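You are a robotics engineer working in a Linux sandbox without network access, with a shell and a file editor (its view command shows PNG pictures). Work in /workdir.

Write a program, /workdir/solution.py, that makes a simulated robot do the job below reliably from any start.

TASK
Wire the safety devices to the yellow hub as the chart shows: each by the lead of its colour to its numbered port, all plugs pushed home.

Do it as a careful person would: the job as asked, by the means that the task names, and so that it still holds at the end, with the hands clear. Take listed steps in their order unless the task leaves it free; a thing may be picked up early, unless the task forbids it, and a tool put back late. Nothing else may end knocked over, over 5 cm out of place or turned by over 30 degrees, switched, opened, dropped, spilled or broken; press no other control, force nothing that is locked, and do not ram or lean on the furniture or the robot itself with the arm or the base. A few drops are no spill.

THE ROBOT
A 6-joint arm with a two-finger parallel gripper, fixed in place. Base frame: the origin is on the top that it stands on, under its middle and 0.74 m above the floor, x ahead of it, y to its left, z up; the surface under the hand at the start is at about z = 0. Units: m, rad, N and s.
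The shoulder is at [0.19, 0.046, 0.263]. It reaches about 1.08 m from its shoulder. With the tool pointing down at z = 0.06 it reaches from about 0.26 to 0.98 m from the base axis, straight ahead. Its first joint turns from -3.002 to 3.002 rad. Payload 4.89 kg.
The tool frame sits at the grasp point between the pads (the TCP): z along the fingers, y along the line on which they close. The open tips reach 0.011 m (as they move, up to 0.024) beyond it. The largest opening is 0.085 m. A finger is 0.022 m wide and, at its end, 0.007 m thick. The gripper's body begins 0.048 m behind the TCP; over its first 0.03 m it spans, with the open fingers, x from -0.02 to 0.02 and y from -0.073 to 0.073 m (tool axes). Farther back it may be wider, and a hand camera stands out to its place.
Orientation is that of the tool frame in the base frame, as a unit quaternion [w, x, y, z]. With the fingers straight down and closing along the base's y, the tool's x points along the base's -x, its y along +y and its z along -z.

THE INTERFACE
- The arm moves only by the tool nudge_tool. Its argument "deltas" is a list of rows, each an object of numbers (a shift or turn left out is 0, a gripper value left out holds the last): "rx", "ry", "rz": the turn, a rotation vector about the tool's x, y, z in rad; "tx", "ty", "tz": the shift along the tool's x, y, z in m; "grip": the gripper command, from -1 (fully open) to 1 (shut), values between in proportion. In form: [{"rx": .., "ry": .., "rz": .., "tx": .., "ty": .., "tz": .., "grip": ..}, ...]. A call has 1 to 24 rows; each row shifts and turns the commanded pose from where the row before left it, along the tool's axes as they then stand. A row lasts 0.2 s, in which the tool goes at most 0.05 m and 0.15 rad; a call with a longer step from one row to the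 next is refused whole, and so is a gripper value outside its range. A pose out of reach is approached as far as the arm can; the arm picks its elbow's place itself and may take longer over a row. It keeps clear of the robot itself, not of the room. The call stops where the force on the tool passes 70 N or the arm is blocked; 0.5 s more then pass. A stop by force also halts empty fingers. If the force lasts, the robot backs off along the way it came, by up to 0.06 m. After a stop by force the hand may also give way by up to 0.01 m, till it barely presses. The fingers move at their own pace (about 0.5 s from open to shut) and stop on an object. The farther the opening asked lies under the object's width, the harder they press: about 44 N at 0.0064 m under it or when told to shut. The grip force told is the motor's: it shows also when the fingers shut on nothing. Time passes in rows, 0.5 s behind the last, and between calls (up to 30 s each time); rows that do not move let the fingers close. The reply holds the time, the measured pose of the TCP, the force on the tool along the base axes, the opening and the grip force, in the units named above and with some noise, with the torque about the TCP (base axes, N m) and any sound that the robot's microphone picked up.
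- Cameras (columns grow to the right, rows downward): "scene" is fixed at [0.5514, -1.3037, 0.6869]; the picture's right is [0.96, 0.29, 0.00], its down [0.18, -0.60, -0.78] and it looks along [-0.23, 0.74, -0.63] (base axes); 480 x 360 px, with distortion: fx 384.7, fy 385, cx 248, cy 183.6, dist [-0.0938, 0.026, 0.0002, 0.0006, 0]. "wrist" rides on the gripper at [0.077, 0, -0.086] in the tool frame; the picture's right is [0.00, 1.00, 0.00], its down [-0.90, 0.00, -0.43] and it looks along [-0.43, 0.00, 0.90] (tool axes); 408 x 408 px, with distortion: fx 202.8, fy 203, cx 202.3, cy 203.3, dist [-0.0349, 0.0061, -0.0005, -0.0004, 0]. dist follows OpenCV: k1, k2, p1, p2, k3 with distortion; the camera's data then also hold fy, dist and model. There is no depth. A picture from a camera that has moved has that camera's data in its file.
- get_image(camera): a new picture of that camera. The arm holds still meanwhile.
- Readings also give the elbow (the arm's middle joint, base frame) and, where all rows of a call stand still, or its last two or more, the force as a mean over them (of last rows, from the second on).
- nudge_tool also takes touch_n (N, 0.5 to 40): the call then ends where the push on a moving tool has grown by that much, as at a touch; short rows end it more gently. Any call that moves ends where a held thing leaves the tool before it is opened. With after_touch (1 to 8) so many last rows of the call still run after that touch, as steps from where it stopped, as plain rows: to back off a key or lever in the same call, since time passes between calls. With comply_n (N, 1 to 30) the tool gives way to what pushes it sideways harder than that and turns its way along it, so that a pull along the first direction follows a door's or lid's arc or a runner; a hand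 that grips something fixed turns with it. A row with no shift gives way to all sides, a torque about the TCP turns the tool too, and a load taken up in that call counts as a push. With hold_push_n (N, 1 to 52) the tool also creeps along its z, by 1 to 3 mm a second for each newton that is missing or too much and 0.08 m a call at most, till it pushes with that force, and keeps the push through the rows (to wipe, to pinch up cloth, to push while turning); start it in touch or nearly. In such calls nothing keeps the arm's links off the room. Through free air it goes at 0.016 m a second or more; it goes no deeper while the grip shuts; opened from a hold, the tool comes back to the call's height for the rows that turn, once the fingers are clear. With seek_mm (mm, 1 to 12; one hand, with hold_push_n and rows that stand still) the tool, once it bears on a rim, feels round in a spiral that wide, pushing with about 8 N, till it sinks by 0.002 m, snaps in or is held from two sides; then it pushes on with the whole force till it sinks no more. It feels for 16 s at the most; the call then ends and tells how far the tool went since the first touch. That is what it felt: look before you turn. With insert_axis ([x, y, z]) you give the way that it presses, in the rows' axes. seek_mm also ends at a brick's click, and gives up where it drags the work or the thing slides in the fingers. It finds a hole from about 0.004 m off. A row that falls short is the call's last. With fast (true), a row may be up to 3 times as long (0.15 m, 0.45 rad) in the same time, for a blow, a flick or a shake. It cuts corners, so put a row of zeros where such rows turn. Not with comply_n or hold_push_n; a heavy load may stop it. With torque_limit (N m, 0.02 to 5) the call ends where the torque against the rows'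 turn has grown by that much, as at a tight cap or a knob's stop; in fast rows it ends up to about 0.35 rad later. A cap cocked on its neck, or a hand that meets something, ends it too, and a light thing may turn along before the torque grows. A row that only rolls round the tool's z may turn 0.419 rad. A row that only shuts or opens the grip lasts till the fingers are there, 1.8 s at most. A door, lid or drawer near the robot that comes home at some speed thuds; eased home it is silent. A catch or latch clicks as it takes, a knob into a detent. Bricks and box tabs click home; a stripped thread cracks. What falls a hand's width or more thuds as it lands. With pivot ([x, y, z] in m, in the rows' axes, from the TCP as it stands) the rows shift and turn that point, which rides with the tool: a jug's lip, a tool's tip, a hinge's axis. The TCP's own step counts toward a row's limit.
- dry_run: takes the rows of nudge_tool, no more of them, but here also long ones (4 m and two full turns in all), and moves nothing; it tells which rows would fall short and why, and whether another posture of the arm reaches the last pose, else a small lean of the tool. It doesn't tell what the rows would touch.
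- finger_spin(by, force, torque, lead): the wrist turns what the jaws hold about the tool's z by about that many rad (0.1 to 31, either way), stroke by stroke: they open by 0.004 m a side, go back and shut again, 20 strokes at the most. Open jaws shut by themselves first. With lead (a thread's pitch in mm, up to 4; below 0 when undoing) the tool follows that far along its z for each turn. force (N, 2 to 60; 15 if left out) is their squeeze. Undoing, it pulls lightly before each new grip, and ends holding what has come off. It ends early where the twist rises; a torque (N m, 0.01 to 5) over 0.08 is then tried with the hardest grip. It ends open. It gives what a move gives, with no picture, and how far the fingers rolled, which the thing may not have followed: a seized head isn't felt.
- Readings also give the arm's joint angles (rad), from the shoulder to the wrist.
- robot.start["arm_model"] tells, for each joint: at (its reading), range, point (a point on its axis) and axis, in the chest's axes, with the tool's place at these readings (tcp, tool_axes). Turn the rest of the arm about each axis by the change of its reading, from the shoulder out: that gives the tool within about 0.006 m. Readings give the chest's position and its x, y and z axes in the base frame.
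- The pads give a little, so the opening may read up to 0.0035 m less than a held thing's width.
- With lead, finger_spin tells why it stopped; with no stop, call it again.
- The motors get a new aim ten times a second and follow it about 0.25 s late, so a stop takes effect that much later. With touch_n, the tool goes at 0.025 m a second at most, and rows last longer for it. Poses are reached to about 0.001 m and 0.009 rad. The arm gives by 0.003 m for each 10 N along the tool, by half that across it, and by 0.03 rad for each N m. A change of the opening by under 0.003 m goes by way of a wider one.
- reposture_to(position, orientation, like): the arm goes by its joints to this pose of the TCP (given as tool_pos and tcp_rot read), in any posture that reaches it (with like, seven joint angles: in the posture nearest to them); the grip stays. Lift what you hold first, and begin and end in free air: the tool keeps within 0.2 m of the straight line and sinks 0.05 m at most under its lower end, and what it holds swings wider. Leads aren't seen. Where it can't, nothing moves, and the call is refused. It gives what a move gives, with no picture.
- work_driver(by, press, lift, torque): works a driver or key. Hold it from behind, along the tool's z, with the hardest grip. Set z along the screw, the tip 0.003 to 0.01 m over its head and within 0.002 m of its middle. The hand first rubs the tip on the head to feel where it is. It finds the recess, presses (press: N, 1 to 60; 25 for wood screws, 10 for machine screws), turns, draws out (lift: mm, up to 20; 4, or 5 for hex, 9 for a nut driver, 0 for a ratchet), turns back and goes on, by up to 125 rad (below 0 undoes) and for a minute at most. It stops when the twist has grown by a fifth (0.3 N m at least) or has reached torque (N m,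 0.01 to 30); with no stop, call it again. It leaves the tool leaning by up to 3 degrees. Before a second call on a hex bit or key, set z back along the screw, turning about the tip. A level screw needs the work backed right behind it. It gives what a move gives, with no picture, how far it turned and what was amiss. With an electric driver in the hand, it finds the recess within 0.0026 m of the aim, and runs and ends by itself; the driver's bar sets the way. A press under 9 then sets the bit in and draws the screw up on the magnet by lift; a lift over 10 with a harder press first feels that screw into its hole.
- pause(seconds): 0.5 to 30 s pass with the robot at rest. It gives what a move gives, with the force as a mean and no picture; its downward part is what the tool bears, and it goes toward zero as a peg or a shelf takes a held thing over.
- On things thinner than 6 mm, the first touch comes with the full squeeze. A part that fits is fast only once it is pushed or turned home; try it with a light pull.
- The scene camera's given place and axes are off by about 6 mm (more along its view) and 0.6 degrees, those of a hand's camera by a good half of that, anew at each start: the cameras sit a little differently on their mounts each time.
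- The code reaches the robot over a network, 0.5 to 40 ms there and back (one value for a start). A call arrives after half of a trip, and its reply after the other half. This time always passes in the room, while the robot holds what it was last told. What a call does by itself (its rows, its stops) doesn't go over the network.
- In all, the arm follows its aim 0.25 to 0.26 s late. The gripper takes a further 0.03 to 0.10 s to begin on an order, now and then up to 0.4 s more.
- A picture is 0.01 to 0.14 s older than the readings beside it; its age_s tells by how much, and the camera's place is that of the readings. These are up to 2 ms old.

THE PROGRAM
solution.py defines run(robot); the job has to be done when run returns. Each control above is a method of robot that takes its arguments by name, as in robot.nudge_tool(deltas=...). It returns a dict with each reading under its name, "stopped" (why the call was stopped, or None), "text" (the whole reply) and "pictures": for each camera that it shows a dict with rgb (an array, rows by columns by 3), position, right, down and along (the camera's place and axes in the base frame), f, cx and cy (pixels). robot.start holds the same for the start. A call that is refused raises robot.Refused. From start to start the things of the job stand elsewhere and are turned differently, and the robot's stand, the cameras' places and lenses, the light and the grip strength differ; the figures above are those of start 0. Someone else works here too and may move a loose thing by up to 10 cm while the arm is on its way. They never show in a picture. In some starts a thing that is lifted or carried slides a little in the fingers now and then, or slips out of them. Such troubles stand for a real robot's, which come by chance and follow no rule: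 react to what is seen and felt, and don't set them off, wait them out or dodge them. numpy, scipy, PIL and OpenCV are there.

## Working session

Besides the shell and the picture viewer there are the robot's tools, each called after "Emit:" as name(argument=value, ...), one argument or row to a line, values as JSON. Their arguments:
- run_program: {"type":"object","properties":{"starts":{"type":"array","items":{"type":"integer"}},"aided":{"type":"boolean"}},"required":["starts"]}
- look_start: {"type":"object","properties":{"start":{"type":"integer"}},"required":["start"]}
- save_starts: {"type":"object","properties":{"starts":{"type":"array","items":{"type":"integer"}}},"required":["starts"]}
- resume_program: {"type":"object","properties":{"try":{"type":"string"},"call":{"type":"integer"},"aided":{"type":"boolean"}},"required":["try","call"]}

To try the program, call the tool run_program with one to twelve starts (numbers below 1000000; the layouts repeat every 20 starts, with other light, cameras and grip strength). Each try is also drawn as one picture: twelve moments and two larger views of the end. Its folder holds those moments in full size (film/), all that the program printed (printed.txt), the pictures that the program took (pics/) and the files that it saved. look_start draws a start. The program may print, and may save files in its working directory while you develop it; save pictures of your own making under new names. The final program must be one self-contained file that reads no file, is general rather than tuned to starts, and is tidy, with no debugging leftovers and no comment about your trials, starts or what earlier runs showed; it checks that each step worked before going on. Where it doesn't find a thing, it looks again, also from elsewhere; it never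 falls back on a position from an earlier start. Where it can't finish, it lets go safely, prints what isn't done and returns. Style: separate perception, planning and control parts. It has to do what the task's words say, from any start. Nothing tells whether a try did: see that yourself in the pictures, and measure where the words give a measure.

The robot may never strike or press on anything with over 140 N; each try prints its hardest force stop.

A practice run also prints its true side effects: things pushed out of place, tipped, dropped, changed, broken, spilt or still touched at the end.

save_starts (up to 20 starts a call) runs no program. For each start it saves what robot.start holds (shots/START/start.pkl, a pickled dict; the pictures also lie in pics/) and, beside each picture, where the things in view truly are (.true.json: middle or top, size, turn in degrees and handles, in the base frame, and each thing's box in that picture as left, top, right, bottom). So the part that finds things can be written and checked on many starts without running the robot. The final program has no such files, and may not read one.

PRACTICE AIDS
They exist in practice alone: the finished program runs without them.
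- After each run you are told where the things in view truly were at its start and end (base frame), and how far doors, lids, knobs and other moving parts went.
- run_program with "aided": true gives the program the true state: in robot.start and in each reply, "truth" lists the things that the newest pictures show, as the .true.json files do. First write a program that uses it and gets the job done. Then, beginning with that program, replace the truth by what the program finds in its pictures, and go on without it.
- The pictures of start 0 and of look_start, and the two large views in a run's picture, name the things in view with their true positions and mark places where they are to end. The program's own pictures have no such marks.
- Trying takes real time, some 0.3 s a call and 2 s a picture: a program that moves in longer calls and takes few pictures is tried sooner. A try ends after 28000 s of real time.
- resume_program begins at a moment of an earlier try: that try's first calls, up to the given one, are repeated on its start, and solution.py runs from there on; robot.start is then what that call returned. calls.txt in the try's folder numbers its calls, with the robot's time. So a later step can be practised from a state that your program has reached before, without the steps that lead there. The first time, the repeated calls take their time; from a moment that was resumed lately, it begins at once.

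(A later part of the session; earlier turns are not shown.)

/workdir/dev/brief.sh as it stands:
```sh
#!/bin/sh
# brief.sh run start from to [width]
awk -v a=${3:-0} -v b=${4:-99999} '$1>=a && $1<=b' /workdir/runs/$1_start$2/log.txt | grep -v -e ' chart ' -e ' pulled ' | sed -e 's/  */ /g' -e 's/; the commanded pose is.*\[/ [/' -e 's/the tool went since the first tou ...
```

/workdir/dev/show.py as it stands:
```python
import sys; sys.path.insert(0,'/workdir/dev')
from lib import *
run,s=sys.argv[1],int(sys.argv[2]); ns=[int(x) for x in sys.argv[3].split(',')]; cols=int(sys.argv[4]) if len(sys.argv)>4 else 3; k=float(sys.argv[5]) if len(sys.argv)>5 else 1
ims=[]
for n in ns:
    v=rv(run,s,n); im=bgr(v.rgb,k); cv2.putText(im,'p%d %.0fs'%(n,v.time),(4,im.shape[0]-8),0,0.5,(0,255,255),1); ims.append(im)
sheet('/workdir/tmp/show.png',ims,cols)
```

View /workdir/tmp/show.png

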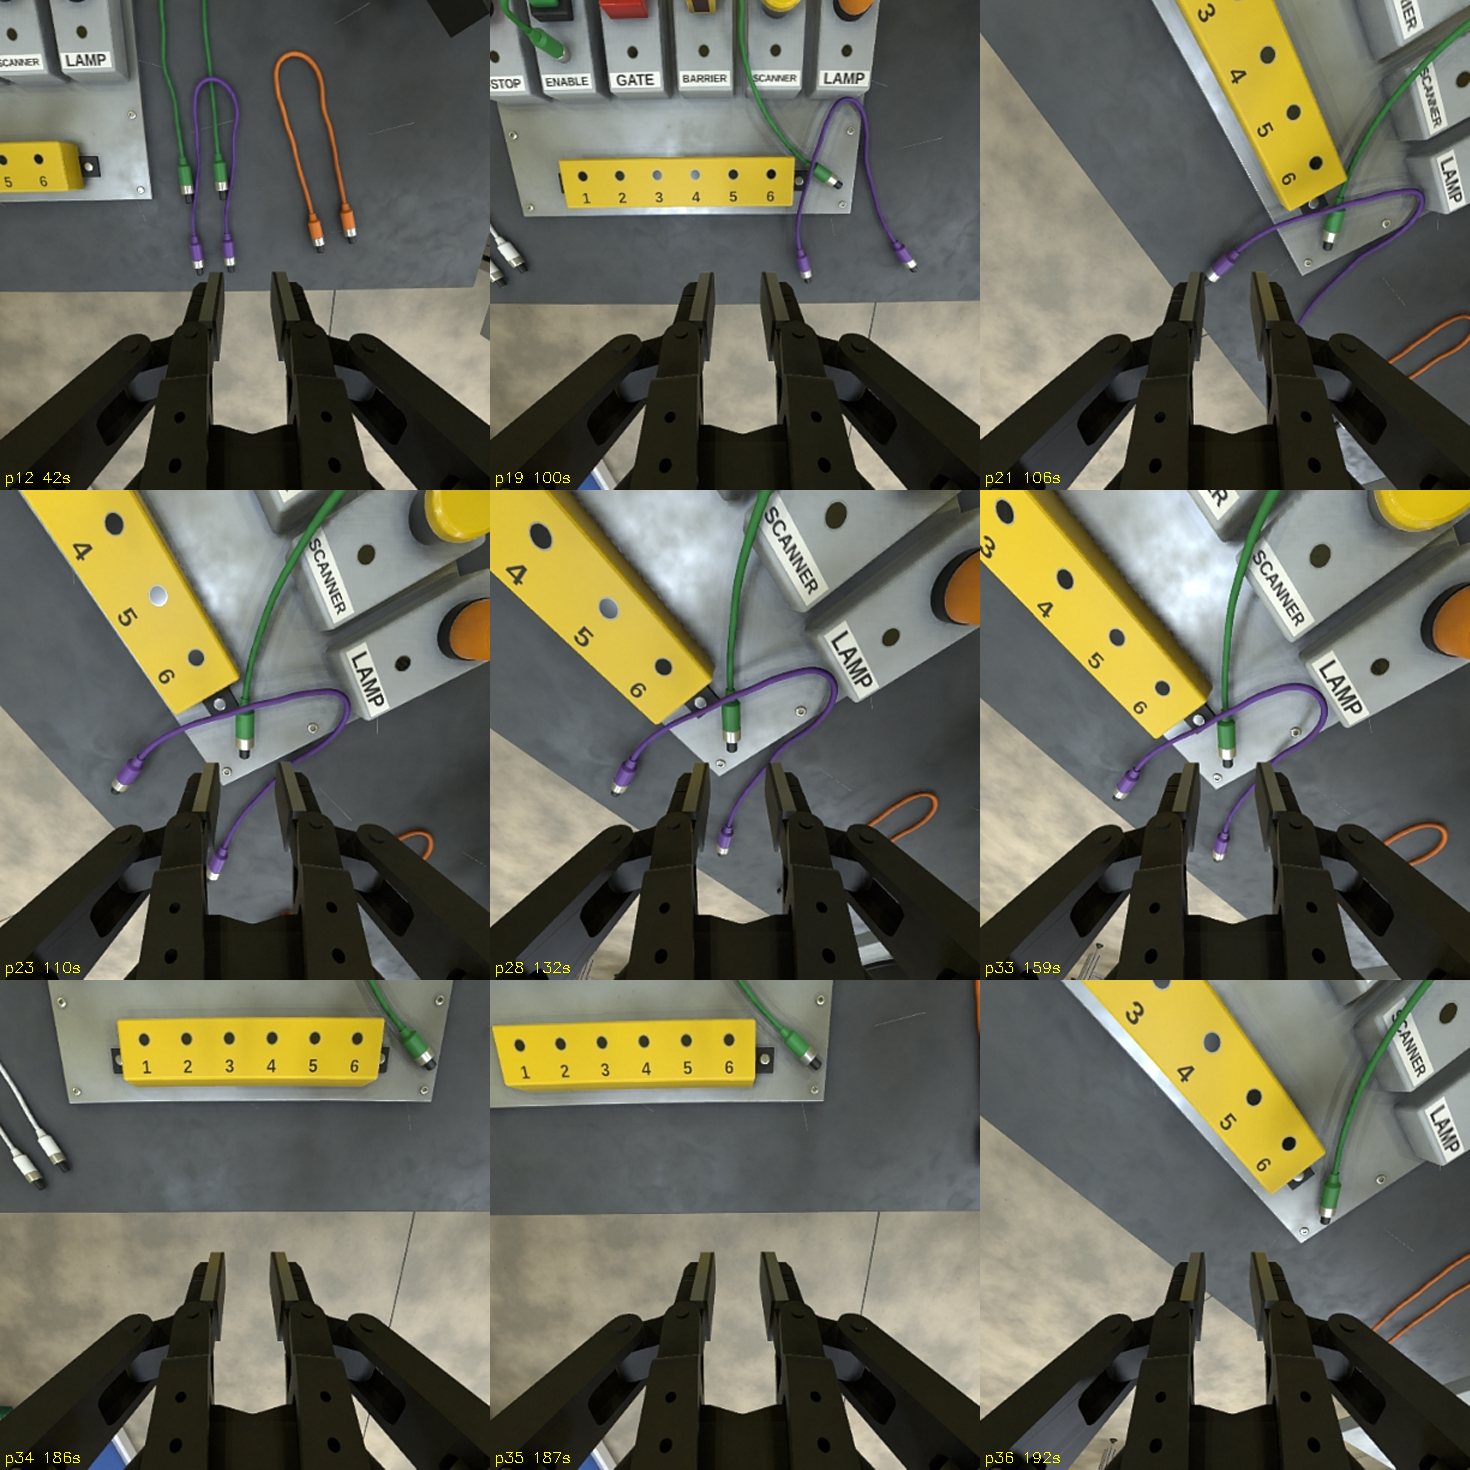

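```bash
cd /workdir && sh dev/brief.sh 011 2 0 9999 120 | grep -v -e ' hov ' -e ' == ' | sed -e 's/(e [^)]*)//g' -e 's/the force on the tool changed by as much as was asked; the com/touch/' | head -230
```

```text
 13.4 p6 board [ 0.2413 -0.5096 -0.0008] 0.0792248316894042 [-0.0011 -0.0009 -0.0014 0.001 -0.0005 -0.003 ] 0.9666666666
 20.9 p9 see red | -46 -405 6 y2 s-0 q0.91  | -44 -447 6 y3 s0 q0.91  
 20.9 p9 see green | 97 150 24 y-22 s-10 q0.78 | 101 194 21 y-19 s-8 q0.78 
 20.9 p9 see blue | 90 -211 7 y20 s0 q0.86  | 104 -251 6 y20 s0 q0.86  
 20.9 p9 see orange truth [(array([0.064, 0.438, 0.008]), 90), (array([0.068, 0.48 , 0.008]), 90)] 
 20.9 p9 see white | -32 -231 6 y-27 s0 q0.93  | -51 -269 6 y-27 s0 q0.92  
 20.9 p9 see purple 
 33.9 p11 see orange | 62 480 6 y-5 s0 q0.91  | 58 438 7 y-5 s0 q0.90  
 33.9 p11 see purple | 94 312 6 y-11 s0 q0.83 | 102 353 6 y-10 s0 q0.82 
 39.8 p13 see green | 104 215 6 y-6 s0 q0.85  | 99 173 7 y-6 s-0 q0.85  
 45.6 p15 see green | 100 173 6 y-5 s0 q0.84  
 50.4 p16 grasp 0.5 s85 r0 m5.0 w29 off [ 1.3 -0.4 0.4] [-0.2 0.6 0. ]
 64.5 p17 pushed OK [ 0.1 -0.7 -12.8] [ 0.8 -0.3 -0.7] 1 0.0144 
 71.7 p17 * heard: pop [0.5, -0.1, -0.6]
 80.9 p18 pushed OK [ -0.3 -0.5 -12. ] [ 0.3 -0.5 -1.2] 0 0.0143 
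 87.2 p20 see green | -60 77 28 y37 s32 q0.92  
 94.4 p22 see green | -61 77 28 y37 s30 q0.90  
 100.0 p23 grasp 0.7 s75 r-0 m6.0 w23 off [0.7 0.7 0.1] [-0.4 0. 0.4]
 113.1 p24 pushed OK [ 1.4 -0.6 -12.9] [-0.4 0.2 -1. ] 1 0.014 
 120.2 p26 see white | -32 -231 7 y-27 s-0 q0.91  | -51 -269 7 y-27 s0 q0.91  
 126.8 p28 see white | -32 -231 8 y-26 s0 q0.90  
 131.5 p29 grasp 0.3 s85 r0 m5.0 w29 off [-1.3 -0.1 1. ] [-0.5 -0.2 0.1]
 146.8 p30 pushed OK [ 0.2 -0.5 -13.7] [ 1.7 0.1 -0.9] 1 0.014 
 154.1 p30 * heard: pop [0.3, 1.0, -0.1]
 164.0 p31 pushed OK [ -0.1 -0.3 -11.6] [ 0.8 0.2 -1.2] 2 0.0141 
 170.3 p33 see white | -60 -104 19 y-66 s14 q0.81  
 180.0 p35 see white | -59 -104 22 y-64 s18 q0.81  
 186.7 p36 * row 2: touch [3.4, -0.3, -0.8]
 186.7 p36 touched [ 0.0006 -0.0006 0.0133] [ 3.4 -0.3 -0.8]
 187.6 p36 grasp 1.1 s85 r0 m8.0 w19 off [ 0.3 -0. 14.4] [ 3.2 -0.5 -1.1]
 187.6 p36 SETBACK the fingers did not get around the white plug
 194.2 p38 see white | -220 11 10 y52 s-21 q0.69 
 199.1 p40 see white | -82 -112 21 y-90 s1 q0.69 
 205.2 p42 see white | -221 6 8 y57 s-12 q0.65 
 211.1 p44 see white | -60 -105 23 y-65 s14 q0.90  
 222.8 p46 see white | -59 -104 21 y-65 s17 q0.81  
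 229.7 p47 * row 2: touch [1.9, 0.1, 1.2]
 229.7 p47 touched [-0.0005 0.0018 0.0155] [1.9 0.1 1.2]
 230.6 p47 grasp 1.6 s65 r-13 m6.0 w19 off [-1.6 1.9 16.5] [ 0.7 -0.3 0.5]
 230.6 p47 SETBACK the fingers did not get around the white plug
 236.9 p49 see white | -221 12 9 y53 s-22 q0.69 
 242.3 p51 see white | -82 -113 21 y-90 s4 q0.67 
 248.3 p53 see white | -99 139 58 y-72 s-7 q0.65 
 253.9 p55 see white | -60 -104 20 y-66 s13 q0.89  
 263.2 p56 see white | -60 -105 20 y-66 s18 q0.76  
 280.4 p57 see white | -59 -104 21 y-65 s19 q0.80  last 0.77
 282.1 p57 * [-8.2, 0.5, 30.0]
 283.0 p57 * row 2: touch [-0.1, 0.5, 8.5]
 283.0 p57 touched [0.0021 0.0025 0.0284] [-0.1 0.5 8.5]
 283.9 p57 * [0.3, 1.3, 5.9]
 283.9 p57 grasp 2.7 s75 r7 m6.0 w19 off [ 2.1 2. 28.7] [0.3 1.3 5.9]
 283.9 p57 SETBACK the fingers did not get around the white plug
 291.2 p59 see white | -224 8 6 y65 s0 q0.71 
 296.7 p61 see white | -220 7 11 y46 s-36 q0.68 
 302.6 p63 see white | -93 -59 59 y130 s16 q0.64 
 308.5 p65 see white | -60 -105 23 y-65 s16 q0.89  
 317.9 p66 see white | -59 -107 20 y-65 s18 q0.73  
 333.8 p67 see white | -59 -106 21 y-65 s18 q0.69  last 0.58
 336.3 p67 * row 3: touch [0.6, 0.7, 1.0]
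 336.3 p67 touched [0.0006 0.0002 0.0104] [0.6 0.7 1. ]
 337.2 p67 grasp 3.1 s45 r-19 m4.0 w23 off [-0.1 0.3 12. ] [0.6 0.7 0.7]
 337.2 p67 SETBACK the fingers did not get around the white plug
 343.5 p69 see white | -224 4 6 y66 s-0 q0.70 
 349.0 p71 see white | -82 -116 15 y-90 s0 q0.67 
 355.2 p73 see white | -223 2 6 y62 s0 q0.63 
 361.1 p75 see white | -60 -103 20 y-65 s13 q0.89  
 379.4 p77 see white | -60 -104 21 y-65 s18 q0.81  
 395.4 p78 grasp 2.7 s85 r-13 m5.0 w19 off [0.7 0.3 1.1] [ 0.7 -0.2 -0.3]
 410.5 p79 pushed OK [ -0.8 -0.3 -13.5] [ 0.8 0.2 -1.2] 3 0.0145 
 417.6 p81 see blue | 104 -250 7 y21 s0 q0.87  | 89 -211 6 y21 s-0 q0.86  
 422.5 p83 see blue | 90 -211 6 y21 s0 q0.87  
 427.4 p84 grasp 0.4 s85 r-0 m5.0 w29 off [-0.1 -0.8 0. ] [-0.8 0.2 0.3]
 446.0 p85 * row 3: the force on the tool passed its limit at 70 N (the readings a [0.3, 0.0, 0.4]
 446.0 p85 pushed NO [ -6.5 -0.4 -15.3] [-6.4 0.1 1.1] 33 0.0137 [' [-0.0057, -0.0007, -0.0104]']
 449.1 p85 SETBACK the plug fell over at the socket
 456.6 p87 see blue | -26 -105 50 y31 s0 q0.93  | 40 -216 6 y2 s-0 q0.86  
 462.7 p88 see blue | -27 -104 48 y32 s5 q0.82  
 465.1 p89 see blue | -27 -105 49 y32 s5 q0.90  last 0.90
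 468.2 p89 grasp 0.3 s85 r-0 m5.0 w29 off [-0. -1. 1.] [ 0.5 0.3 -0.1]
 487.8 p90 pushed NO [-5.3 -0.3 -7.7] [-0.6 0. 0. ] 20 0.0146 [' [-0.0055, -0.0001, -0.0062]']
 508.2 p90 * [0.1, 1.5, 6.6]
 508.2 p90 pushed NO [ 0.7 -1.2 -3. ] 0.0142 [' [0.0004, -0.0009, -0.0023]']
 519.3 p91 pushed OK [ -0.3 -0.2 -21. ] [-3.8 0.5 2.8] 12 0.0143 
 526.5 p91 SETBACK the seated plug did not come out
 540.0 p91 * heard: pop [0.5, 0.2, -0.5]
 549.5 p92 pushed OK [ 1.1 -0.4 -15.3] [-0.6 0.3 1.8] 1 0.014 
 556.0 p94 see blue | 39 -169 17 y-17 s17 q0.91  
 561.1 p96 see blue | 40 -169 18 y-17 s18 q0.92  
 565.8 p97 grasp 0.2 s75 r0 m6.0 w29 off [-1.5 0.1 0.6] [-0.3 -0.2 0.4]
 578.9 p98 pushed OK [ 1.2 -0.4 -12.7] [ 0. 0.1 -0.4] 0 0.0143 
 586.3 p100 see orange | 62 480 6 y-5 s-0 q0.91  | 58 438 6 y-5 s-0 q0.90  
 593.7 p102 see orange | 62 480 7 y-5 s-0 q0.90  
 599.1 p103 grasp 1.0 s105 r0 m4.0 w29 off [ 0.3 -0.3 -0.3] [ 0.7 0.1 -0.9]
 607.0 p103 put down [0.1051 0.1511 0.0104]
 612.3 p105 see orange | 107 154 7 y-44 s0 q0.91  
 618.4 p107 see orange | 108 154 6 y-44 s0 q0.89  
 623.3 p108 grasp 0.4 s85 r0 m5.0 w29 off [ 0.2 -0.4 0.3] [0.3 0.6 0.8]
 638.1 p109 pushed OK [ 0.1 -0.5 -13.7] [ 1.5 -0.5 -0.2] 1 0.0139 
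 645.4 p109 * heard: pop [0.4, -0.1, -0.3]
 653.9 p110 pushed OK [ -0.6 -0.4 -12.1] [ 0.4 -0.6 -1.4] 3 0.0144 
 660.2 p112 see orange | -6 289 7 y53 s0 q0.90  
 666.6 p114 see orange | -6 290 7 y53 s-2 q0.88  
 671.9 p115 grasp 1.1 s75 r-0 m4.0 w29 off [-0.5 0.6 0.1] [-0.1 1. -0.9]
 687.5 p116 pushed OK [ 2.1 -0.5 -14. ] [ 0.4 0.3 -0.2] 2 0.0144 
 696.8 p118 see red | -46 -404 6 y2 s0 q0.90  | -44 -446 6 y2 s0 q0.90  
 703.3 p120 see red | -45 -404 7 y3 s-0 q0.90  
 708.4 p121 * row 5: touch [-0.7, 0.5, 0.6]
 708.4 p121 touched [-0.0011 -0.0003 0.001 ] [-0.7 0.5 0.6]
 709.3 p121 grasp 1.5 s85 r-7 m4.0 w29 off [-0.9 -0. 2.1] [-0.2 -0.7 -1.1]
 726.0 p122 pushed OK [ 0.1 -0.4 -14. ] [ 1.3 -0.2 -0.3] 1 0.0142 
 733.2 p122 SETBACK the seated plug did not come out
 734.1 p122 * heard: pop [0.8, -0.4, -0.7]
 741.5 p122 * row 5: touch [1.2, 0.1, 1.1]
 741.5 p122 SETBACK the fingers did not get around the seated red plug
 747.7 p122 * row 5: touch [1.4, -0.5, 1.4]
 747.7 p122 SETBACK the fingers did not get around the seated red plug
 753.8 p122 * row 5: touch [1.0, -0.3, 1.1]
 753.8 p122 SETBACK the fingers did not get around the seated red plug
 760.1 p122 * row 6: touch [0.4, 0.2, 1.6]
 760.1 p122 SETBACK the fingers did not get around the seated red plug
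 766.4 p122 * row 6: touch [2.0, 0.4, 0.6]
 766.4 p122 SETBACK the fingers did not get around the seated red plug
 772.6 p122 * row 5: touch [2.3, 0.7, 2.0]
 772.6 p122 SETBACK the fingers did not get around the seated red plug
 778.8 p122 * row 5: touch [2.5, 0.0, 2.2]
 778.8 p122 SETBACK the fingers did not get around the seated red plug
 785.2 p124 see purple | 102 349 6 y-7 s0 q0.85 | 93 311 7 y-3 s-0 q0.84 
 790.9 p126 see purple | 102 350 8 y-6 s-0 q0.86 
 795.5 p127 grasp 0.3 s85 r0 m6.0 w29 off [-0.9 -0.1 1.1] [-0.4 -0.3 -0.1]
 811.5 p128 pushed OK [ 0. -0.5 -13.4] 0.014 
 818.8 p128 * heard: pop [-0.1, -0.1, -1.0]
 827.3 p129 pushed NO [ 0.2 0.4 -7.9] 0.0144 [' [0.001, -0.0006, -0.0108]']
 847.3 p129 * [-0.3, 2.0, 10.3]
 847.3 p129 pushed NO [ 0.2 -0.1 -0.1] 0.0146 [' [0.0002, -0.0001, -0.0002]']
 853.5 p130 pushed NO [ 0. -0.5 -9.9] 0.0146 [' [0.0, -0.0002, -0.0105]']
 873.5 p130 * [2.2, 5.1, 10.7]
 873.5 p130 pushed NO [-0.1 -0.3 -0.2] 0.0145 [' [-0.0001, -0.0003, -0.0004]']
 875.0 p130 SETBACK the purple plug did not go into its device
 881.8 p130 put down [-0.0194 0.2587 0.0351]
 888.1 p132 see purple | 60 164 10 y-8 s12 q0.87 | -32 281 24 y-44 s40 q0.85 
 894.0 p134 see purple | 61 165 13 y-7 s14 q0.88 
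 898.9 p135 grasp 0.3 s85 r0 m8.0 w29 off [-0.4 -0.4 0.2] [-0.8 -0.2 -0.8]
 913.0 p136 pushed OK [ 1.6 -0.3 -12.6] 0.0141 
 920.6 p136 * heard: pop [0.4, -0.4, 0.1]
 943.0 p137 * [-1.2, -0.4, 23.5]
 943.0 p137 pushed NO [-2.8 3.2 -0.6] 0.0144 [' [-0.0031, 0.0031, -0.0038]']
 962.7 p138 * [1.0, -3.1, 8.3]
 962.7 p138 pushed NO [-4.9 5.5 -0.4] 0.0144 [' [-0.0051, 0.006, -0.0036]']
 964.2 p138 SETBACK the purple plug did not go into its device
 974.4 p138 put down [-0.0195 0.26 0.0293]
 981.5 p140 see purple | -110 216 6 y-1 s-0 q0.90 | -61 238 6 y-25 s-0 q0.85 
 998.8 p142 see purple | -61 239 8 y-26 s-2 q0.84 
1010.7 p143 grasp 2.1 s95 r0 m5.0 w29 off [ 0.2 -0. -0.2] [ 0.6 -0.4 0.8]
1018.6 p143 put down [0.1061 0.1507 0.0098]
1024.4 p145 see purple | 60 168 6 y-50 s-0 q0.88 
1035.0 p147 see purple | 61 168 10 y-51 s5 q0.89 
1041.2 p148 grasp 0.9 s85 r-14 m5.0 w29 off [ 0.3 -0.6 0.8] [0. 0.5 0.1]
1065.1 p149 pushed NO [ -0.7 -2.7 -18.4] 0.0142 [' [-0.0015, -0.0032, -0.0192]']
1072.3 p149 pushed NO [-0.6 0.7 -8.6] 0.0143 [' [-0.001, 0.0012, -0.0059]']
1082.2 p150 * row 3: the force on the tool passed its limit at 70 N (the readings a [-0.6, 0.9, 1.6]
1082.2 p150 pushed NO [ -0. -0.7 -26.4] 0.0139 [' [0.0003, -0.0014, -0.0061]']
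1088.8 p150 * row 3: the force on the tool passed its limit at 70 N (the readings a [-0.5, 0.4, -0.3]
1088.8 p150 pushed NO [ 0.9 -1.5 -10. ] 0.0144 [' [0.0009, -0.0013, -0.0077]']
1090.1 p150 SETBACK the purple plug did not go into its port
1098.1 p150 * [-3.1, 0.6, 27.8]
1098.9 p150 * row 2: touch [-0.6, -0.2, 2.4]
1098.9 p150 put down [0.1049 0.0492 0.0364]
1106.1 p152 see purple | 91 72 7 y-85 s0 q0.86 
1112.4 p154 see purple | 91 72 11 y-85 s8 q0.87 
1117.2 p155 grasp 0.1 s85 r0 m8.0 w29 off [ 0.6 -0.6 0.3] [-0.5 0. -0.2]
1133.0 p156 pushed OK [ 2.1 -0.4 -12. ] 0.0142 
1140.3 p156 * heard: pop [0.0, 0.2, 0.1]
1153.5 p157 pushed NO [-0.2 -0.8 -8.3] 0.0143 [' [-0.0001, -0.0012, -0.0115]']
1173.6 p157 * [2.9, 2.0, 6.8]
1173.6 p157 pushed NO [-0.1 -0.2 -0.5] 0.0143 [' [-0.0001, -0.0001, -0.0004]']
1180.8 p158 pushed OK [ 0. -0.3 -14. ] 0.0138 
1187.9 p160 see purple | -151 248 32 y58 s-34 q0.66 
1191.2 p162 see purple | -163 234 15 y56 s18 q0.87 
1198.8 p164 see purple | -162 235 20 y59 s29 q0.84 
1203.7 p165 grasp 0.7 s75 r17 m8.0 w29 off [1.1 0.4 0.1] [-0.6 0.2 -0.3]
1216.9 p166 pushed OK [ 2.1 -0.5 -12.1] 0.0143 
1224.4 p169 seat orange port 0.9 0.0
1224.4 p169 seat green port 0.84 2.0
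1224.4 p169 seat purple port 0.67 2.5
1224.4 p169 seat red port 0.27 8.5
1224.4 p169 seat blue port 0.76 1.5
1224.4 p169 seat white port 0.78 0.0
1224.4 p169 seat purple socket 0.86 3.0
1224.4 p169 seat orange socket 0.9 1.0
1224.4 p169 seat green socket 0.9 0.0
1224.4 p169 seat blue socket 0.92 0.0
1224.4 p169 seat white socket 0.87 -2.0
1228.9 p172 seat orange port 0.89 0.0
1228.9 p172 seat green port 0.84 1.5
1228.9 p172 seat purple port 0.65 2.0
1228.9 p172 seat blue port 0.77 1.5
1228.9 p172 seat white port 0.78 1.0
1228.9 p172 seat purple socket 0.85 1.5
1228.9 p172 seat orange socket 0.9 1.5
1228.9 p172 seat green socket 0.9 -0.5
1228.9 p172 seat blue socket 0.92 -0.5
1228.9 p172 seat white socket 0.86 -1.5
1233.7 p174 see red | -28 -300 6 y-62 s0 q0.91  
1241.2 p176 see red | -28 -299 9 y-64 s4 q0.91  
1246.8 p177 grasp 0.2 s85 r0 m6.0 w29 off [-1.2 0.2 -0.3] [ 0.3 -0.5 0.3]
1261.9 p178 pushed NO [-0.1 8.3 -0.3] [ 0.3 -0.2 -1.1] 0 0.014 [' [-0.0003, 0.0065, -0.0125]']
1264.3 p178 * [-0.7, 6.7, 5.3]
1268.1 p179 pushed NO [ 1.8 7.3 -0.3] [ 0.5 0.1 -1.3] 1 0.014 [' [0.0016, 0.0061, -0.013]']
1269.7 p179 SETBACK the red plug did not go into its port
1279.3 p179 put down [ 0.1048 -0.0495 0.0104]
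1286.8 p181 see red | 58 -37 23 y-43 s35 q0.92  | 2 -75 67 y94 s56 q0.84  
1294.0 p183 see red | 59 -37 23 y-43 s38 q0.92  
1299.8 p184 grasp 0.5 s65 r0 m7.0 w29 off [-0.5 0.9 0.4] [0.4 0.2 0.3]
1306.5 p184 * [-1.3, 1.8, 7.1]
1323.2 p185 * [-1.5, -2.4, 6.6]
1323.2 p185 pushed NO [ 1.4 -1.3 10.1] [ 1.8 0.3 -14.8] 24 0.0143 [' [0.0006, -0.0007, -0.0027]']
1338.8 p186 pushed NO [-14.1 -1.5 -16. ] [ 4. 0.2 -13.7] 33 0.014 [' [-0.0139, -0.0028, -0.0264]']
1342.5 p186 * [0.5, -1.5, 12.5]
1342.5 p186 SETBACK the plug fell over at the socket
1349.7 p188 see red | -71 -114 21 y-90 s16 q0.94  | -12 -57 48 y-7 s0 q0.88  
1357.9 p189 see red | -12 -57 47 y-7 s-0 q0.80  
1361.1 p190 see red | -11 -57 47 y-7 s-6 q0.86  last 0.85
1364.1 p190 * row 5: touch [0.2, -0.8, 5.9]
1364.1 p190 touched [0.0003 0.0025 0.0089] [ 0.2 -0.8 5.9]
1365.0 p190 grasp 0.9 s75 r0 m5.0 w29 off [0.1 2.2 9.5] [0.5 0.1 4.6]
1365.0 p190 SETBACK the fingers did not get around the red plug
1368.4 p190 * heard: pop [-0.5, 0.6, -2.4]
1369.8 p191 * [-5.3, 5.4, -12.5]
1369.8 p192 see red | -71 -114 23 y-90 s22 q0.94  | -12 -57 48 y-7 s0 q0.90  
1384.5 p194 see red | -12 -57 48 y-6 s0 q0.86  
```

```bash
cd /workdir && python3 dev/show.py 011 2 79,85,90,91,92,110,129,130,137,138,149,150,157,158,178,185 4 1
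```

```text
(no output)
```

View /workdir/tmp/show.png

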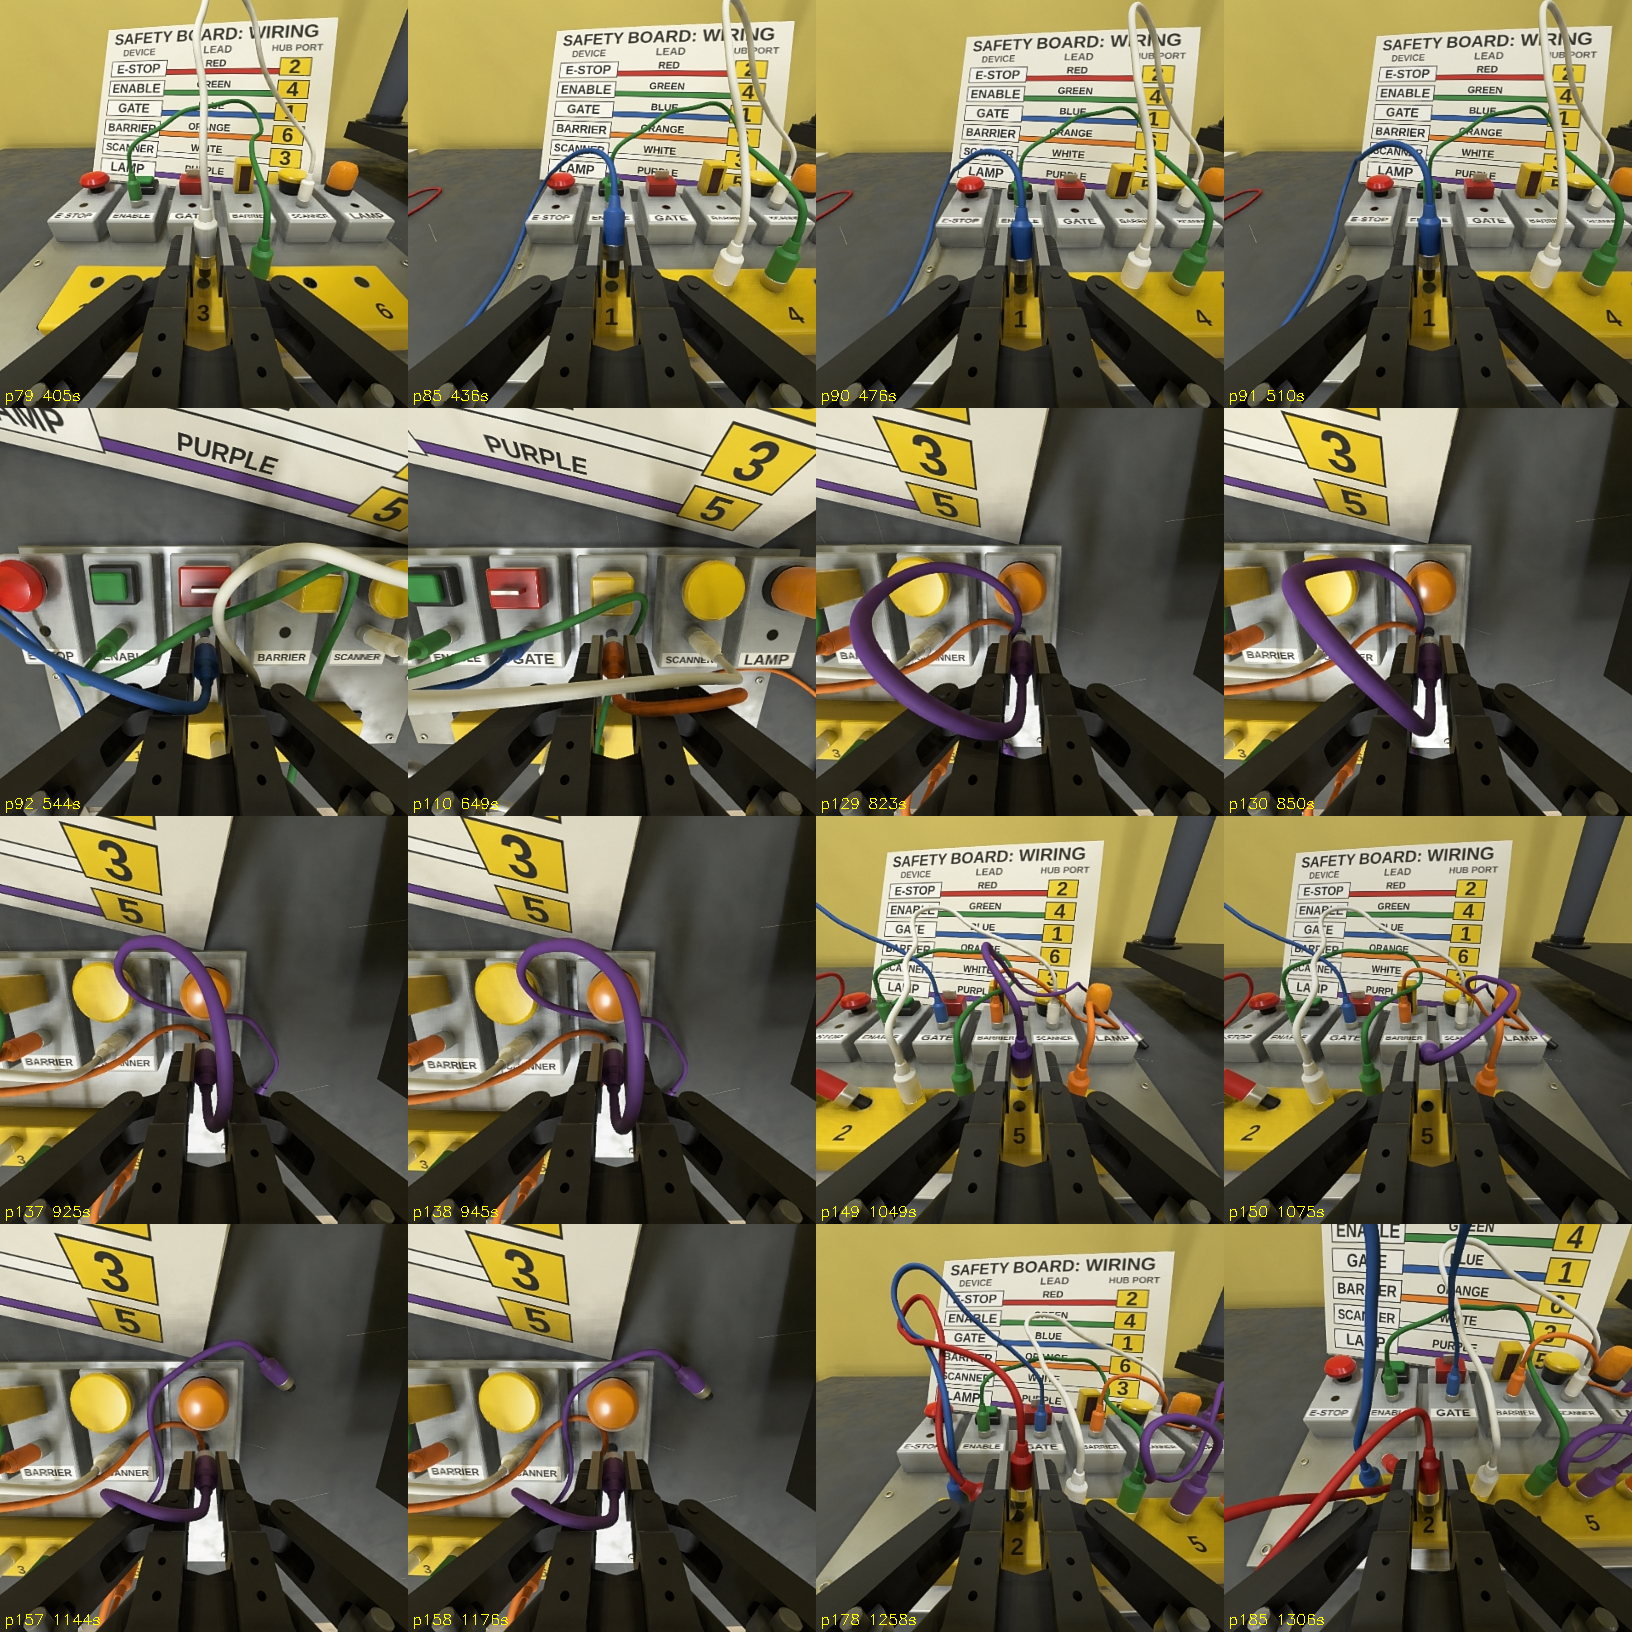

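```bash
cd /workdir && cat > dev/trouble.sh <<'EOF'
#!/bin/sh
# trouble.sh run start [from to]: only the lines that are not routine
sh /workdir/dev/brief.sh $1 $2 ${3:-0} ${4:-99999} 170 | sed -e 's/(e [^)]*)//g' -e 's/the force on the tool changed by as much as was asked; the com[a-z ]*/touch /' -e 's/the force on the tool passed its limit at 70 N (the readings a/70N/' | awk '/ hov /{next} / == /{h=$4" "$5" "$6; next} / see /{s=$0; next} / grasp /{g=$0; next} /pushed OK/{ if ($(NF-1)+0>6 && NF>9) print h": "$0; next} /heard: pop/{next} / seat /{next} / board /{next} {if (s!="") print "   "s; if (g!="") print "   "g; s=""; g=""; print h": "$0}' | cut -c1-150
EOF
for s in 18 4 10 14; do echo "--- $s"; sh dev/trouble.sh 011 $s; done
```

```text
--- 18
    133.1 p27 see white | 121 -194 7 y6 s0 q0.87  
    138.0 p28 grasp 0.4 s85 r-0 m5.0 w29 off [ 0.8 0.1 -0.2] [-0.4 -0.7 0.5]
white True False:  180.7 p30 * [-0.3, -1.9, 9.2]
white True False:  180.7 p30 pushed NO [-0.1 0.4 -0.1] [ 1. 0.4 -3.4] 31 0.0143 [' [-0.0004, 0.0003, -0.0004]']
white True False:  201.1 p31 * [-0.5, -4.1, 8.7]
white True False:  201.1 p31 pushed NO [-6.3 2.5 -0.3] [ 1.9 -0. -3. ] 33 0.0143 [' [-0.0059, 0.0017, -0.0001]']
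white True False:  202.6 p31 SETBACK the white plug did not go into its device
white True False:  209.1 p31 put down [-0.0195 0.2596 0.0279]
    281.3 p44 see white | -44 -21 20 y-29 s13 q0.80  
    286.5 p45 grasp 0.6 s75 r0 m8.0 w29 off [-0. -0.2 0.7] [ 0.4 -0.4 1.3]
white False True:  314.2 p46 * [-10.8, 7.2, 9.3]
white False True:  314.2 p46 pushed NO [ 0.9 0.1 -13.5] [ 1. -0.5 3.6] 3 0.0137 [' [0.0002, 0.0002, -0.0034]']
    338.5 p50 see blue | -41 -332 6 y-1 s0 q0.84  
blue False False:  343.5 p51 * row 5: touch [0.1, -0.2, 0.1]
blue False False:  343.5 p51 touched [ 0.0013 -0.0002 -0.0003] [ 0.1 -0.2 0.1]
    419.6 p63 see orange | -32 468 7 y17 s0 q0.89  
    425.2 p64 grasp 1.3 s115 r-0 m4.0 w29 off [-0.5 0.3 0.2] [-0.4 0. -0.1]
orange False False:  433.5 p64 put down [0.1056 0.149 0.0104]
    444.6 p68 see orange | 112 146 6 y-26 s0 q0.88  
    449.8 p69 grasp 0.4 s85 r0 m5.0 w29 off [-0.2 0. 0.3] [0.3 0.3 0.5]
orange True False:  482.9 p71 * [-0.9, 5.8, -22.8]
    531.8 p84 see red | 72 -414 7 y7 s-0 q0.87  
    496.3 p76 grasp 0.3 s85 r-0 m5.0 w29 off [-0.1 -0.7 0.3] [-0.1 0.6 0.3]
red False False:  537.6 p85 * row 5: touch [0.5, 0.1, 0.4]
red False False:  537.6 p85 touched [0.0002 0.0008 0.0008] [0.5 0.1 0.4]
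    588.7 p91 see red | -63 -251 10 y-8 s6 q0.88  
    593.5 p92 grasp 0.1 s85 r0 m6.0 w29 off [-0.3 0.6 0.2] [-0.2 -0.1 -0.3]
red False True:  598.2 p92 * heard: thud row 8: the held thing left the tool [-0.6, 0.2, -0.3]
red False True:  598.2 p92 SETBACK the plug slipped out of the fingers
    609.9 p96 see red | -73 -228 10 y-1 s5 q0.84  
    615.1 p97 grasp 0.5 s85 r0 m6.0 w23 off [0.1 0.4 0. ] [ 0.1 0.7 -0.2]
red False True:  633.0 p98 * row 3: 70N [0.8, 0.5, 1.7]
    645.2 p102 see purple | 84 314 6 y7 s-0 q0.83 
    650.0 p103 grasp 0.5 s85 r-0 m5.0 w29 off [-0.5 0.8 0. ] [-0.4 0.2 -0.2]
purple False False:  651.1 p103 * [-1.8, 1.0, 14.4]
    738.5 p118 see white | -79 73 44 y43 s64 q0.55  
    697.6 p110 grasp 0.3 s85 r0 m8.0 w29 off [-0.4 0.4 -0.5] [-0.4 0.3 0.2]
white False True:  738.5 p118 SETBACK the white plug is not where it seemed to be
    772.7 p128 see white | -69 72 37 y55 s58 q0.53  
white False True:  772.7 p128 SETBACK the white plug is not where it seemed to be
    808.6 p138 see white | -70 74 33 y56 s51 q0.68  
white False True:  818.2 p139 SETBACK the white plug is no longer where it was seen
    869.7 p149 see white | -69 73 35 y59 s54 q0.61  
white False True:  869.7 p149 SETBACK the white plug is not where it seemed to be
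    908.7 p159 see white | -70 73 33 y56 s52 q0.66  
white False True:  934.8 p160 SETBACK the white plug is no longer where it was seen
    971.7 p170 see white | -71 72 38 y46 s51 q0.61  
white False True:  971.7 p170 SETBACK the white plug is not where it seemed to be
   1008.2 p180 see white | -70 72 36 y51 s53 q0.72  
white False True: 1017.8 p181 SETBACK the white plug is no longer where it was seen
   1054.2 p191 see white | -70 72 35 y51 s53 q0.72  
   1086.2 p192 grasp 2.6 s45 r23 m5.0 w29 off [ 0.2 -0.8 0.3] [ 0.1 -0.5 0.6]
white False True: 1087.3 p192 * [-0.5, 1.6, 9.9]
white False True: 1093.5 p192 SETBACK the plug is no longer between the fingers
white False True: 1099.5 p192 * row 5: touch [0.1, 0.3, 0.4]
white False True: 1099.5 p192 put down [ 0.105 -0.0508 0.0316]
   1149.9 p205 see purple | -102 353 10 y47 s7 q0.85 
   1116.7 p197 grasp 0.2 s75 r0 m8.0 w29 off [-0.2 0.3 0.6] [ 0.8 -0.3 1.2]
purple False True: 1156.3 p206 * row 5: touch [0.3, 1.0, -0.5]
purple False True: 1156.3 p206 touched [0.0009 0.0002 0.0001] [ 0.3 1. -0.5]
--- 4
    51.1 p15 see green | -40 245 7 y19 s0 q0.80  
green False False:  56.4 p16 * row 5: touch [-0.2, 0.3, 0.1]
green False False:  56.4 p16 touched [-0.0008 0.0001 -0.0003] [-0.2 0.3 0.1]
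    330.6 p58 see orange | 26 488 7 y19 s-0 q0.82  
    336.8 p59 grasp 2.5 s115 r-0 m4.0 w29 off [ 0. 1.6 -0.5] [ 0.1 0.4 -0.1]
orange False False:  345.2 p59 put down [0.1059 0.1502 0.0104]
    360.3 p63 see orange | 113 148 10 y36 s12 q0.81  
orange False False:  365.8 p64 * row 5: touch [0.3, 0.4, -0.3]
orange False False:  365.8 p64 touched [ 0.0003 -0.0005 0.0046] [ 0.3 0.4 -0.3]
    366.7 p64 grasp 0.7 s85 r-0 m5.0 w29 off [ 0.3 -0.4 4.6] [ 0.4 -0.3 -0.3]
orange False False:  366.7 p64 SETBACK the fingers did not get around the orange plug
    382.8 p68 see orange | 86 160 9 y70 s0 q0.86  
    388.4 p69 grasp 0.7 s85 r-0 m5.0 w23 off [-0.2 -1. 0.8] [ 1.1 -1.4 0.3]
orange True False:  422.2 p71 pushed NO [ 0.3 0.7 -7.6] [ 0.1 0.3 -1.2] 1 0.0144 [' [-0.0008, 0.0001, -0.0071]']
orange True False:  436.3 p71 pushed NO [ 2.1 1.5 -0.1] 0.0144 [' [0.0018, 0.0014, -0.0001]']
    545.4 p89 see red | -84 -211 10 y-3 s10 q0.87  
    497.2 p83 grasp 0.9 s85 r0 m5.0 w29 off [-0.6 1.3 0.2] [-0.4 0.4 -0.5]
red False True:  552.6 p90 * row 5: touch [0.0, -0.6, 0.8]
red False True:  552.6 p90 touched [0.0011 0.0009 0.0022] [ 0. -0.6 0.8]
    553.5 p90 grasp 1.9 s85 r20 m4.0 w19 off [0.9 0.7 3.7] [-0.9 -0.2 0.6]
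red False True:  553.5 p90 SETBACK the fingers did not get around the red plug
    574.3 p94 see red | -84 -212 11 y-1 s9 q0.86  
red False True:  581.1 p95 * row 5: touch [1.4, -2.1, -0.3]
red False True:  581.1 p95 touched [-0.0007 0.0008 0.0051] [ 1.4 -2.1 -0.3]
    582.0 p95 grasp 2.0 s75 r14 m5.0 w23 off [-0.7 0.8 5.1] [ 0. -1.4 -0.3]
red False True:  582.0 p95 SETBACK the fingers did not get around the red plug
    689.6 p112 see purple | -23 144 21 y39 s13 q0.84 
    642.2 p106 grasp 0.7 s85 r-0 m5.0 w29 off [-0.3 0.1 -0.1] [ 0. -0.2 -0.1]
purple False True:  696.5 p113 * row 5: touch [0.5, 1.1, 0.4]
purple False True:  696.5 p113 touched [-0.0005 0.0013 0.003 ] [0.5 1.1 0.4]
--- 10
    323.7 p54 see orange | 90 412 7 y10 s-0 q0.89  
    328.7 p55 grasp 0.4 s85 r-0 m5.0 w29 off [ 0.4 -0.5 1.4] [-0.2 0.1 0.8]
orange True False:  364.0 p57 * [-1.5, 7.3, -23.6]
    416.9 p70 see red | 12 -437 7 y9 s0 q0.87  
    379.0 p62 grasp 0.0 s85 r-0 m8.0 w29 off [ 0.5 -0.2 -0.4] [0.4 0.9 0. ]
red False False:  422.5 p71 * row 5: touch [-0.6, 0.1, 0.6]
red False False:  422.5 p71 touched [-0.0011 0.0001 0.0006] [-0.6 0.1 0.6]
    512.9 p83 see purple | 57 269 6 y-7 s-0 q0.84 
    482.1 p78 grasp 1.0 s85 r14 m4.0 w29 off [-0.8 0.7 0.6] [0.6 0.6 0. ]
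purple False False:  517.8 p84 * row 4: touch [-0.3, 0.1, 0.6]
purple False False:  517.8 p84 touched [-0.0004 -0.0007 0.0068] [-0.3 0.1 0.6]
    518.7 p84 grasp 0.8 s85 r0 m5.0 w29 off [-0.2 -0.6 9. ] [-0.6 0.3 0.2]
purple False False:  518.7 p84 SETBACK the fingers did not get around the purple plug
    530.2 p88 see purple | 65 295 8 y-19 s-1 q0.85 
purple False False:  535.2 p89 * row 5: touch [-0.6, 0.9, 2.4]
purple False False:  535.2 p89 touched [ 0.001 -0.0005 0.0043] [-0.6 0.9 2.4]
    536.1 p89 grasp 0.5 s85 r0 m5.0 w23 off [ 1. -0.6 5.3] [ 0.1 -0.2 0.5]
purple False False:  536.1 p89 SETBACK the fingers did not get around the purple plug
    548.4 p93 see purple | 58 268 7 y-8 s0 q0.84 
purple False False:  554.1 p94 * row 5: touch [-0.6, 0.1, 0.7]
purple False False:  554.1 p94 touched [-0.0006 0.0001 0.0025] [-0.6 0.1 0.7]
    555.1 p94 grasp 1.2 s85 r0 m4.0 w23 off [-0.3 0.1 3.6] [0. 0.7 0.2]
purple False False:  555.1 p94 SETBACK the fingers did not get around the purple plug
    567.1 p98 see purple | 66 295 7 y-19 s-0 q0.84 
purple False False:  572.6 p99 * row 5: touch [0.1, 1.3, 0.4]
purple False False:  572.6 p99 touched [-0.0002 -0.0007 0.0018] [0.1 1.3 0.4]
--- 14
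    52.8 p15 see green | -92 259 8 y-15 s1 q0.82  
    59.0 p16 grasp 1.0 s105 r-0 m5.0 w29 off [-0.5 -0.5 -0.3] [0.6 0.6 0.2]
green False False:  65.5 p16 * row 3: touch [-0.4, 0.7, 1.0]
green False False:  65.5 p16 put down [0.1001 0.2594 0.0215]
    77.8 p20 see green | 93 257 20 y-51 s-16 q0.78  
green False False:  83.1 p21 * row 5: touch [1.0, 0.0, 0.0]
green False False:  83.1 p21 touched [ 0.0006 -0.0002 -0.0009] [1. 0. 0.]
    84.1 p21 grasp 0.9 s85 r-7 m6.0 w29 off [ 0.9 -0.1 0.3] [ 0.6 -0.2 0.2]
green False False:  100.8 p22 pushed NO [ 1.9 0.1 -12.3] [ 2.4 -0.1 1. ] 6 0.0139 [' [0.0012, 0.001, -0.0065]']
    149.2 p27 see green | -69 182 21 y80 s19 q0.82  
green False True:  162.2 p28 * [-0.7, 6.3, 22.9]
green False True:  163.1 p28 * row 2: touch [0.5, -3.1, 3.1]
green False True:  163.1 p28 touched [-0.0001 -0.0001 0.0209] [ 0.5 -3.1 3.1]
    164.1 p28 grasp 2.8 s75 r19 m4.0 w29 off [ 0. 0.5 21.4] [-1.7 -2.4 3. ]
green False True:  164.1 p28 SETBACK the fingers did not get around the green plug
    185.5 p32 see green | -69 182 20 y77 s13 q0.79  
green False True:  204.4 p33 * row 5: touch [-1.1, 1.8, 1.6]
green False True:  204.4 p33 touched [-0.0002 -0.0001 0.001 ] [-1.1 1.8 1.6]
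    205.4 p33 grasp 2.8 s85f r-14 m4.0 w29 off [-0. 0.4 2.1] [ 0.6 -0.1 -0.3]
green False True:  206.3 p33 * [-2.9, 4.6, 2.9]
green False True:  214.3 p33 * row 5: touch [0.1, 0.3, 0.1]
green False True:  214.3 p33 put down [0.1049 0.0501 0.0112]
    426.9 p69 see orange | -33 480 7 y18 s0 q0.87  
    432.3 p70 grasp 1.1 s115 r-0 m4.0 w29 off [-0.7 0.7 -0.3] [ 0.7 0.2 -0.7]
orange False False:  439.3 p70 put down [0.0996 0.3601 0.0092]
    449.5 p74 see orange | 100 360 6 y-1 s0 q0.87  
    454.5 p75 grasp 0.4 s85 r-0 m5.0 w29 off [ 0.1 0.5 -0.2] [ 0.1 -0.5 0.1]
orange False False:  455.4 p75 * [-3.2, -0.3, 9.0]
orange True False:  491.8 p77 * [-4.8, 4.3, -24.4]
    540.8 p90 see red | 46 -431 7 y-8 s-8 q0.80  
    545.8 p91 grasp 1.5 s75 r-0 m4.0 w29 off [ 0.2 -0.1 -0.1] [ 1.2 0. -0.8]
red False False:  569.1 p92 pushed NO [ 5.2 -0.2 -9.4] [-0.4 0.1 -0. ] 8 0.0144 [' [0.0045, 0.0047, -0.0081]']
red False False:  589.5 p92 * [-1.3, -2.6, 6.8]
    624.8 p97 see red | -30 -216 7 y14 s0 q0.85  
red False True:  642.8 p98 * row 5: touch [0.0, 0.5, 0.9]
red False True:  642.8 p98 touched [-0.0001 0.0005 0.0015] [0. 0.5 0.9]
    643.7 p98 grasp 3.4 s75 r7 m3.0 w19 off [0.2 0.2 2.5] [-0.5 -0.1 -0.6]
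red False True:  643.7 p98 SETBACK the fingers did not get around the red plug
    668.0 p102 see red | -30 -217 7 y13 s-0 q0.86  
red False True:  686.1 p103 * row 5: touch [-0.6, -0.1, 0.1]
red False True:  686.1 p103 touched [-0.0003 0. 0.0012] [-0.6 -0.1 0.1]
    716.0 p108 see purple | 110 212 6 y33 s0 q0.82 
    721.2 p109 grasp 0.6 s85 r-0 m5.0 w29 off [-0.6 -0.5 -0. ] [ 0.2 0.5 -0.3]
purple True False:  740.3 p110 * [4.6, 4.0, 1.3]
    764.1 p115 see purple | -54 230 11 y21 s9 q0.81 
    769.2 p116 grasp 0.4 s85 r-0 m8.0 w23 off [-0.6 0.4 0.3] [ 0.8 -0.7 -0.8]
purple False True:  799.2 p117 * [7.2, -11.3, 7.4]
purple False True:  799.2 p117 pushed NO [ 1.8 1.4 -9.2] 0.014 [' [-0.0004, 0.0013, -0.0034]']
purple False True:  802.6 p117 * [7.4, -11.0, 0.0]
    833.1 p124 see white | 53 95 18 y78 s25 q0.84  
white False True:  841.4 p125 * row 3: touch [1.0, 0.7, 0.0]
white False True:  841.4 p125 touched [-0.0011 0.001 0.0124] [1. 0.7 0. ]
    842.4 p125 grasp 1.8 s75 r-0 m5.0 w19 off [-0.1 0.3 13.3] [ 2. 0.3 -1.2]
white False True:  842.4 p125 SETBACK the fingers did not get around the white plug
```

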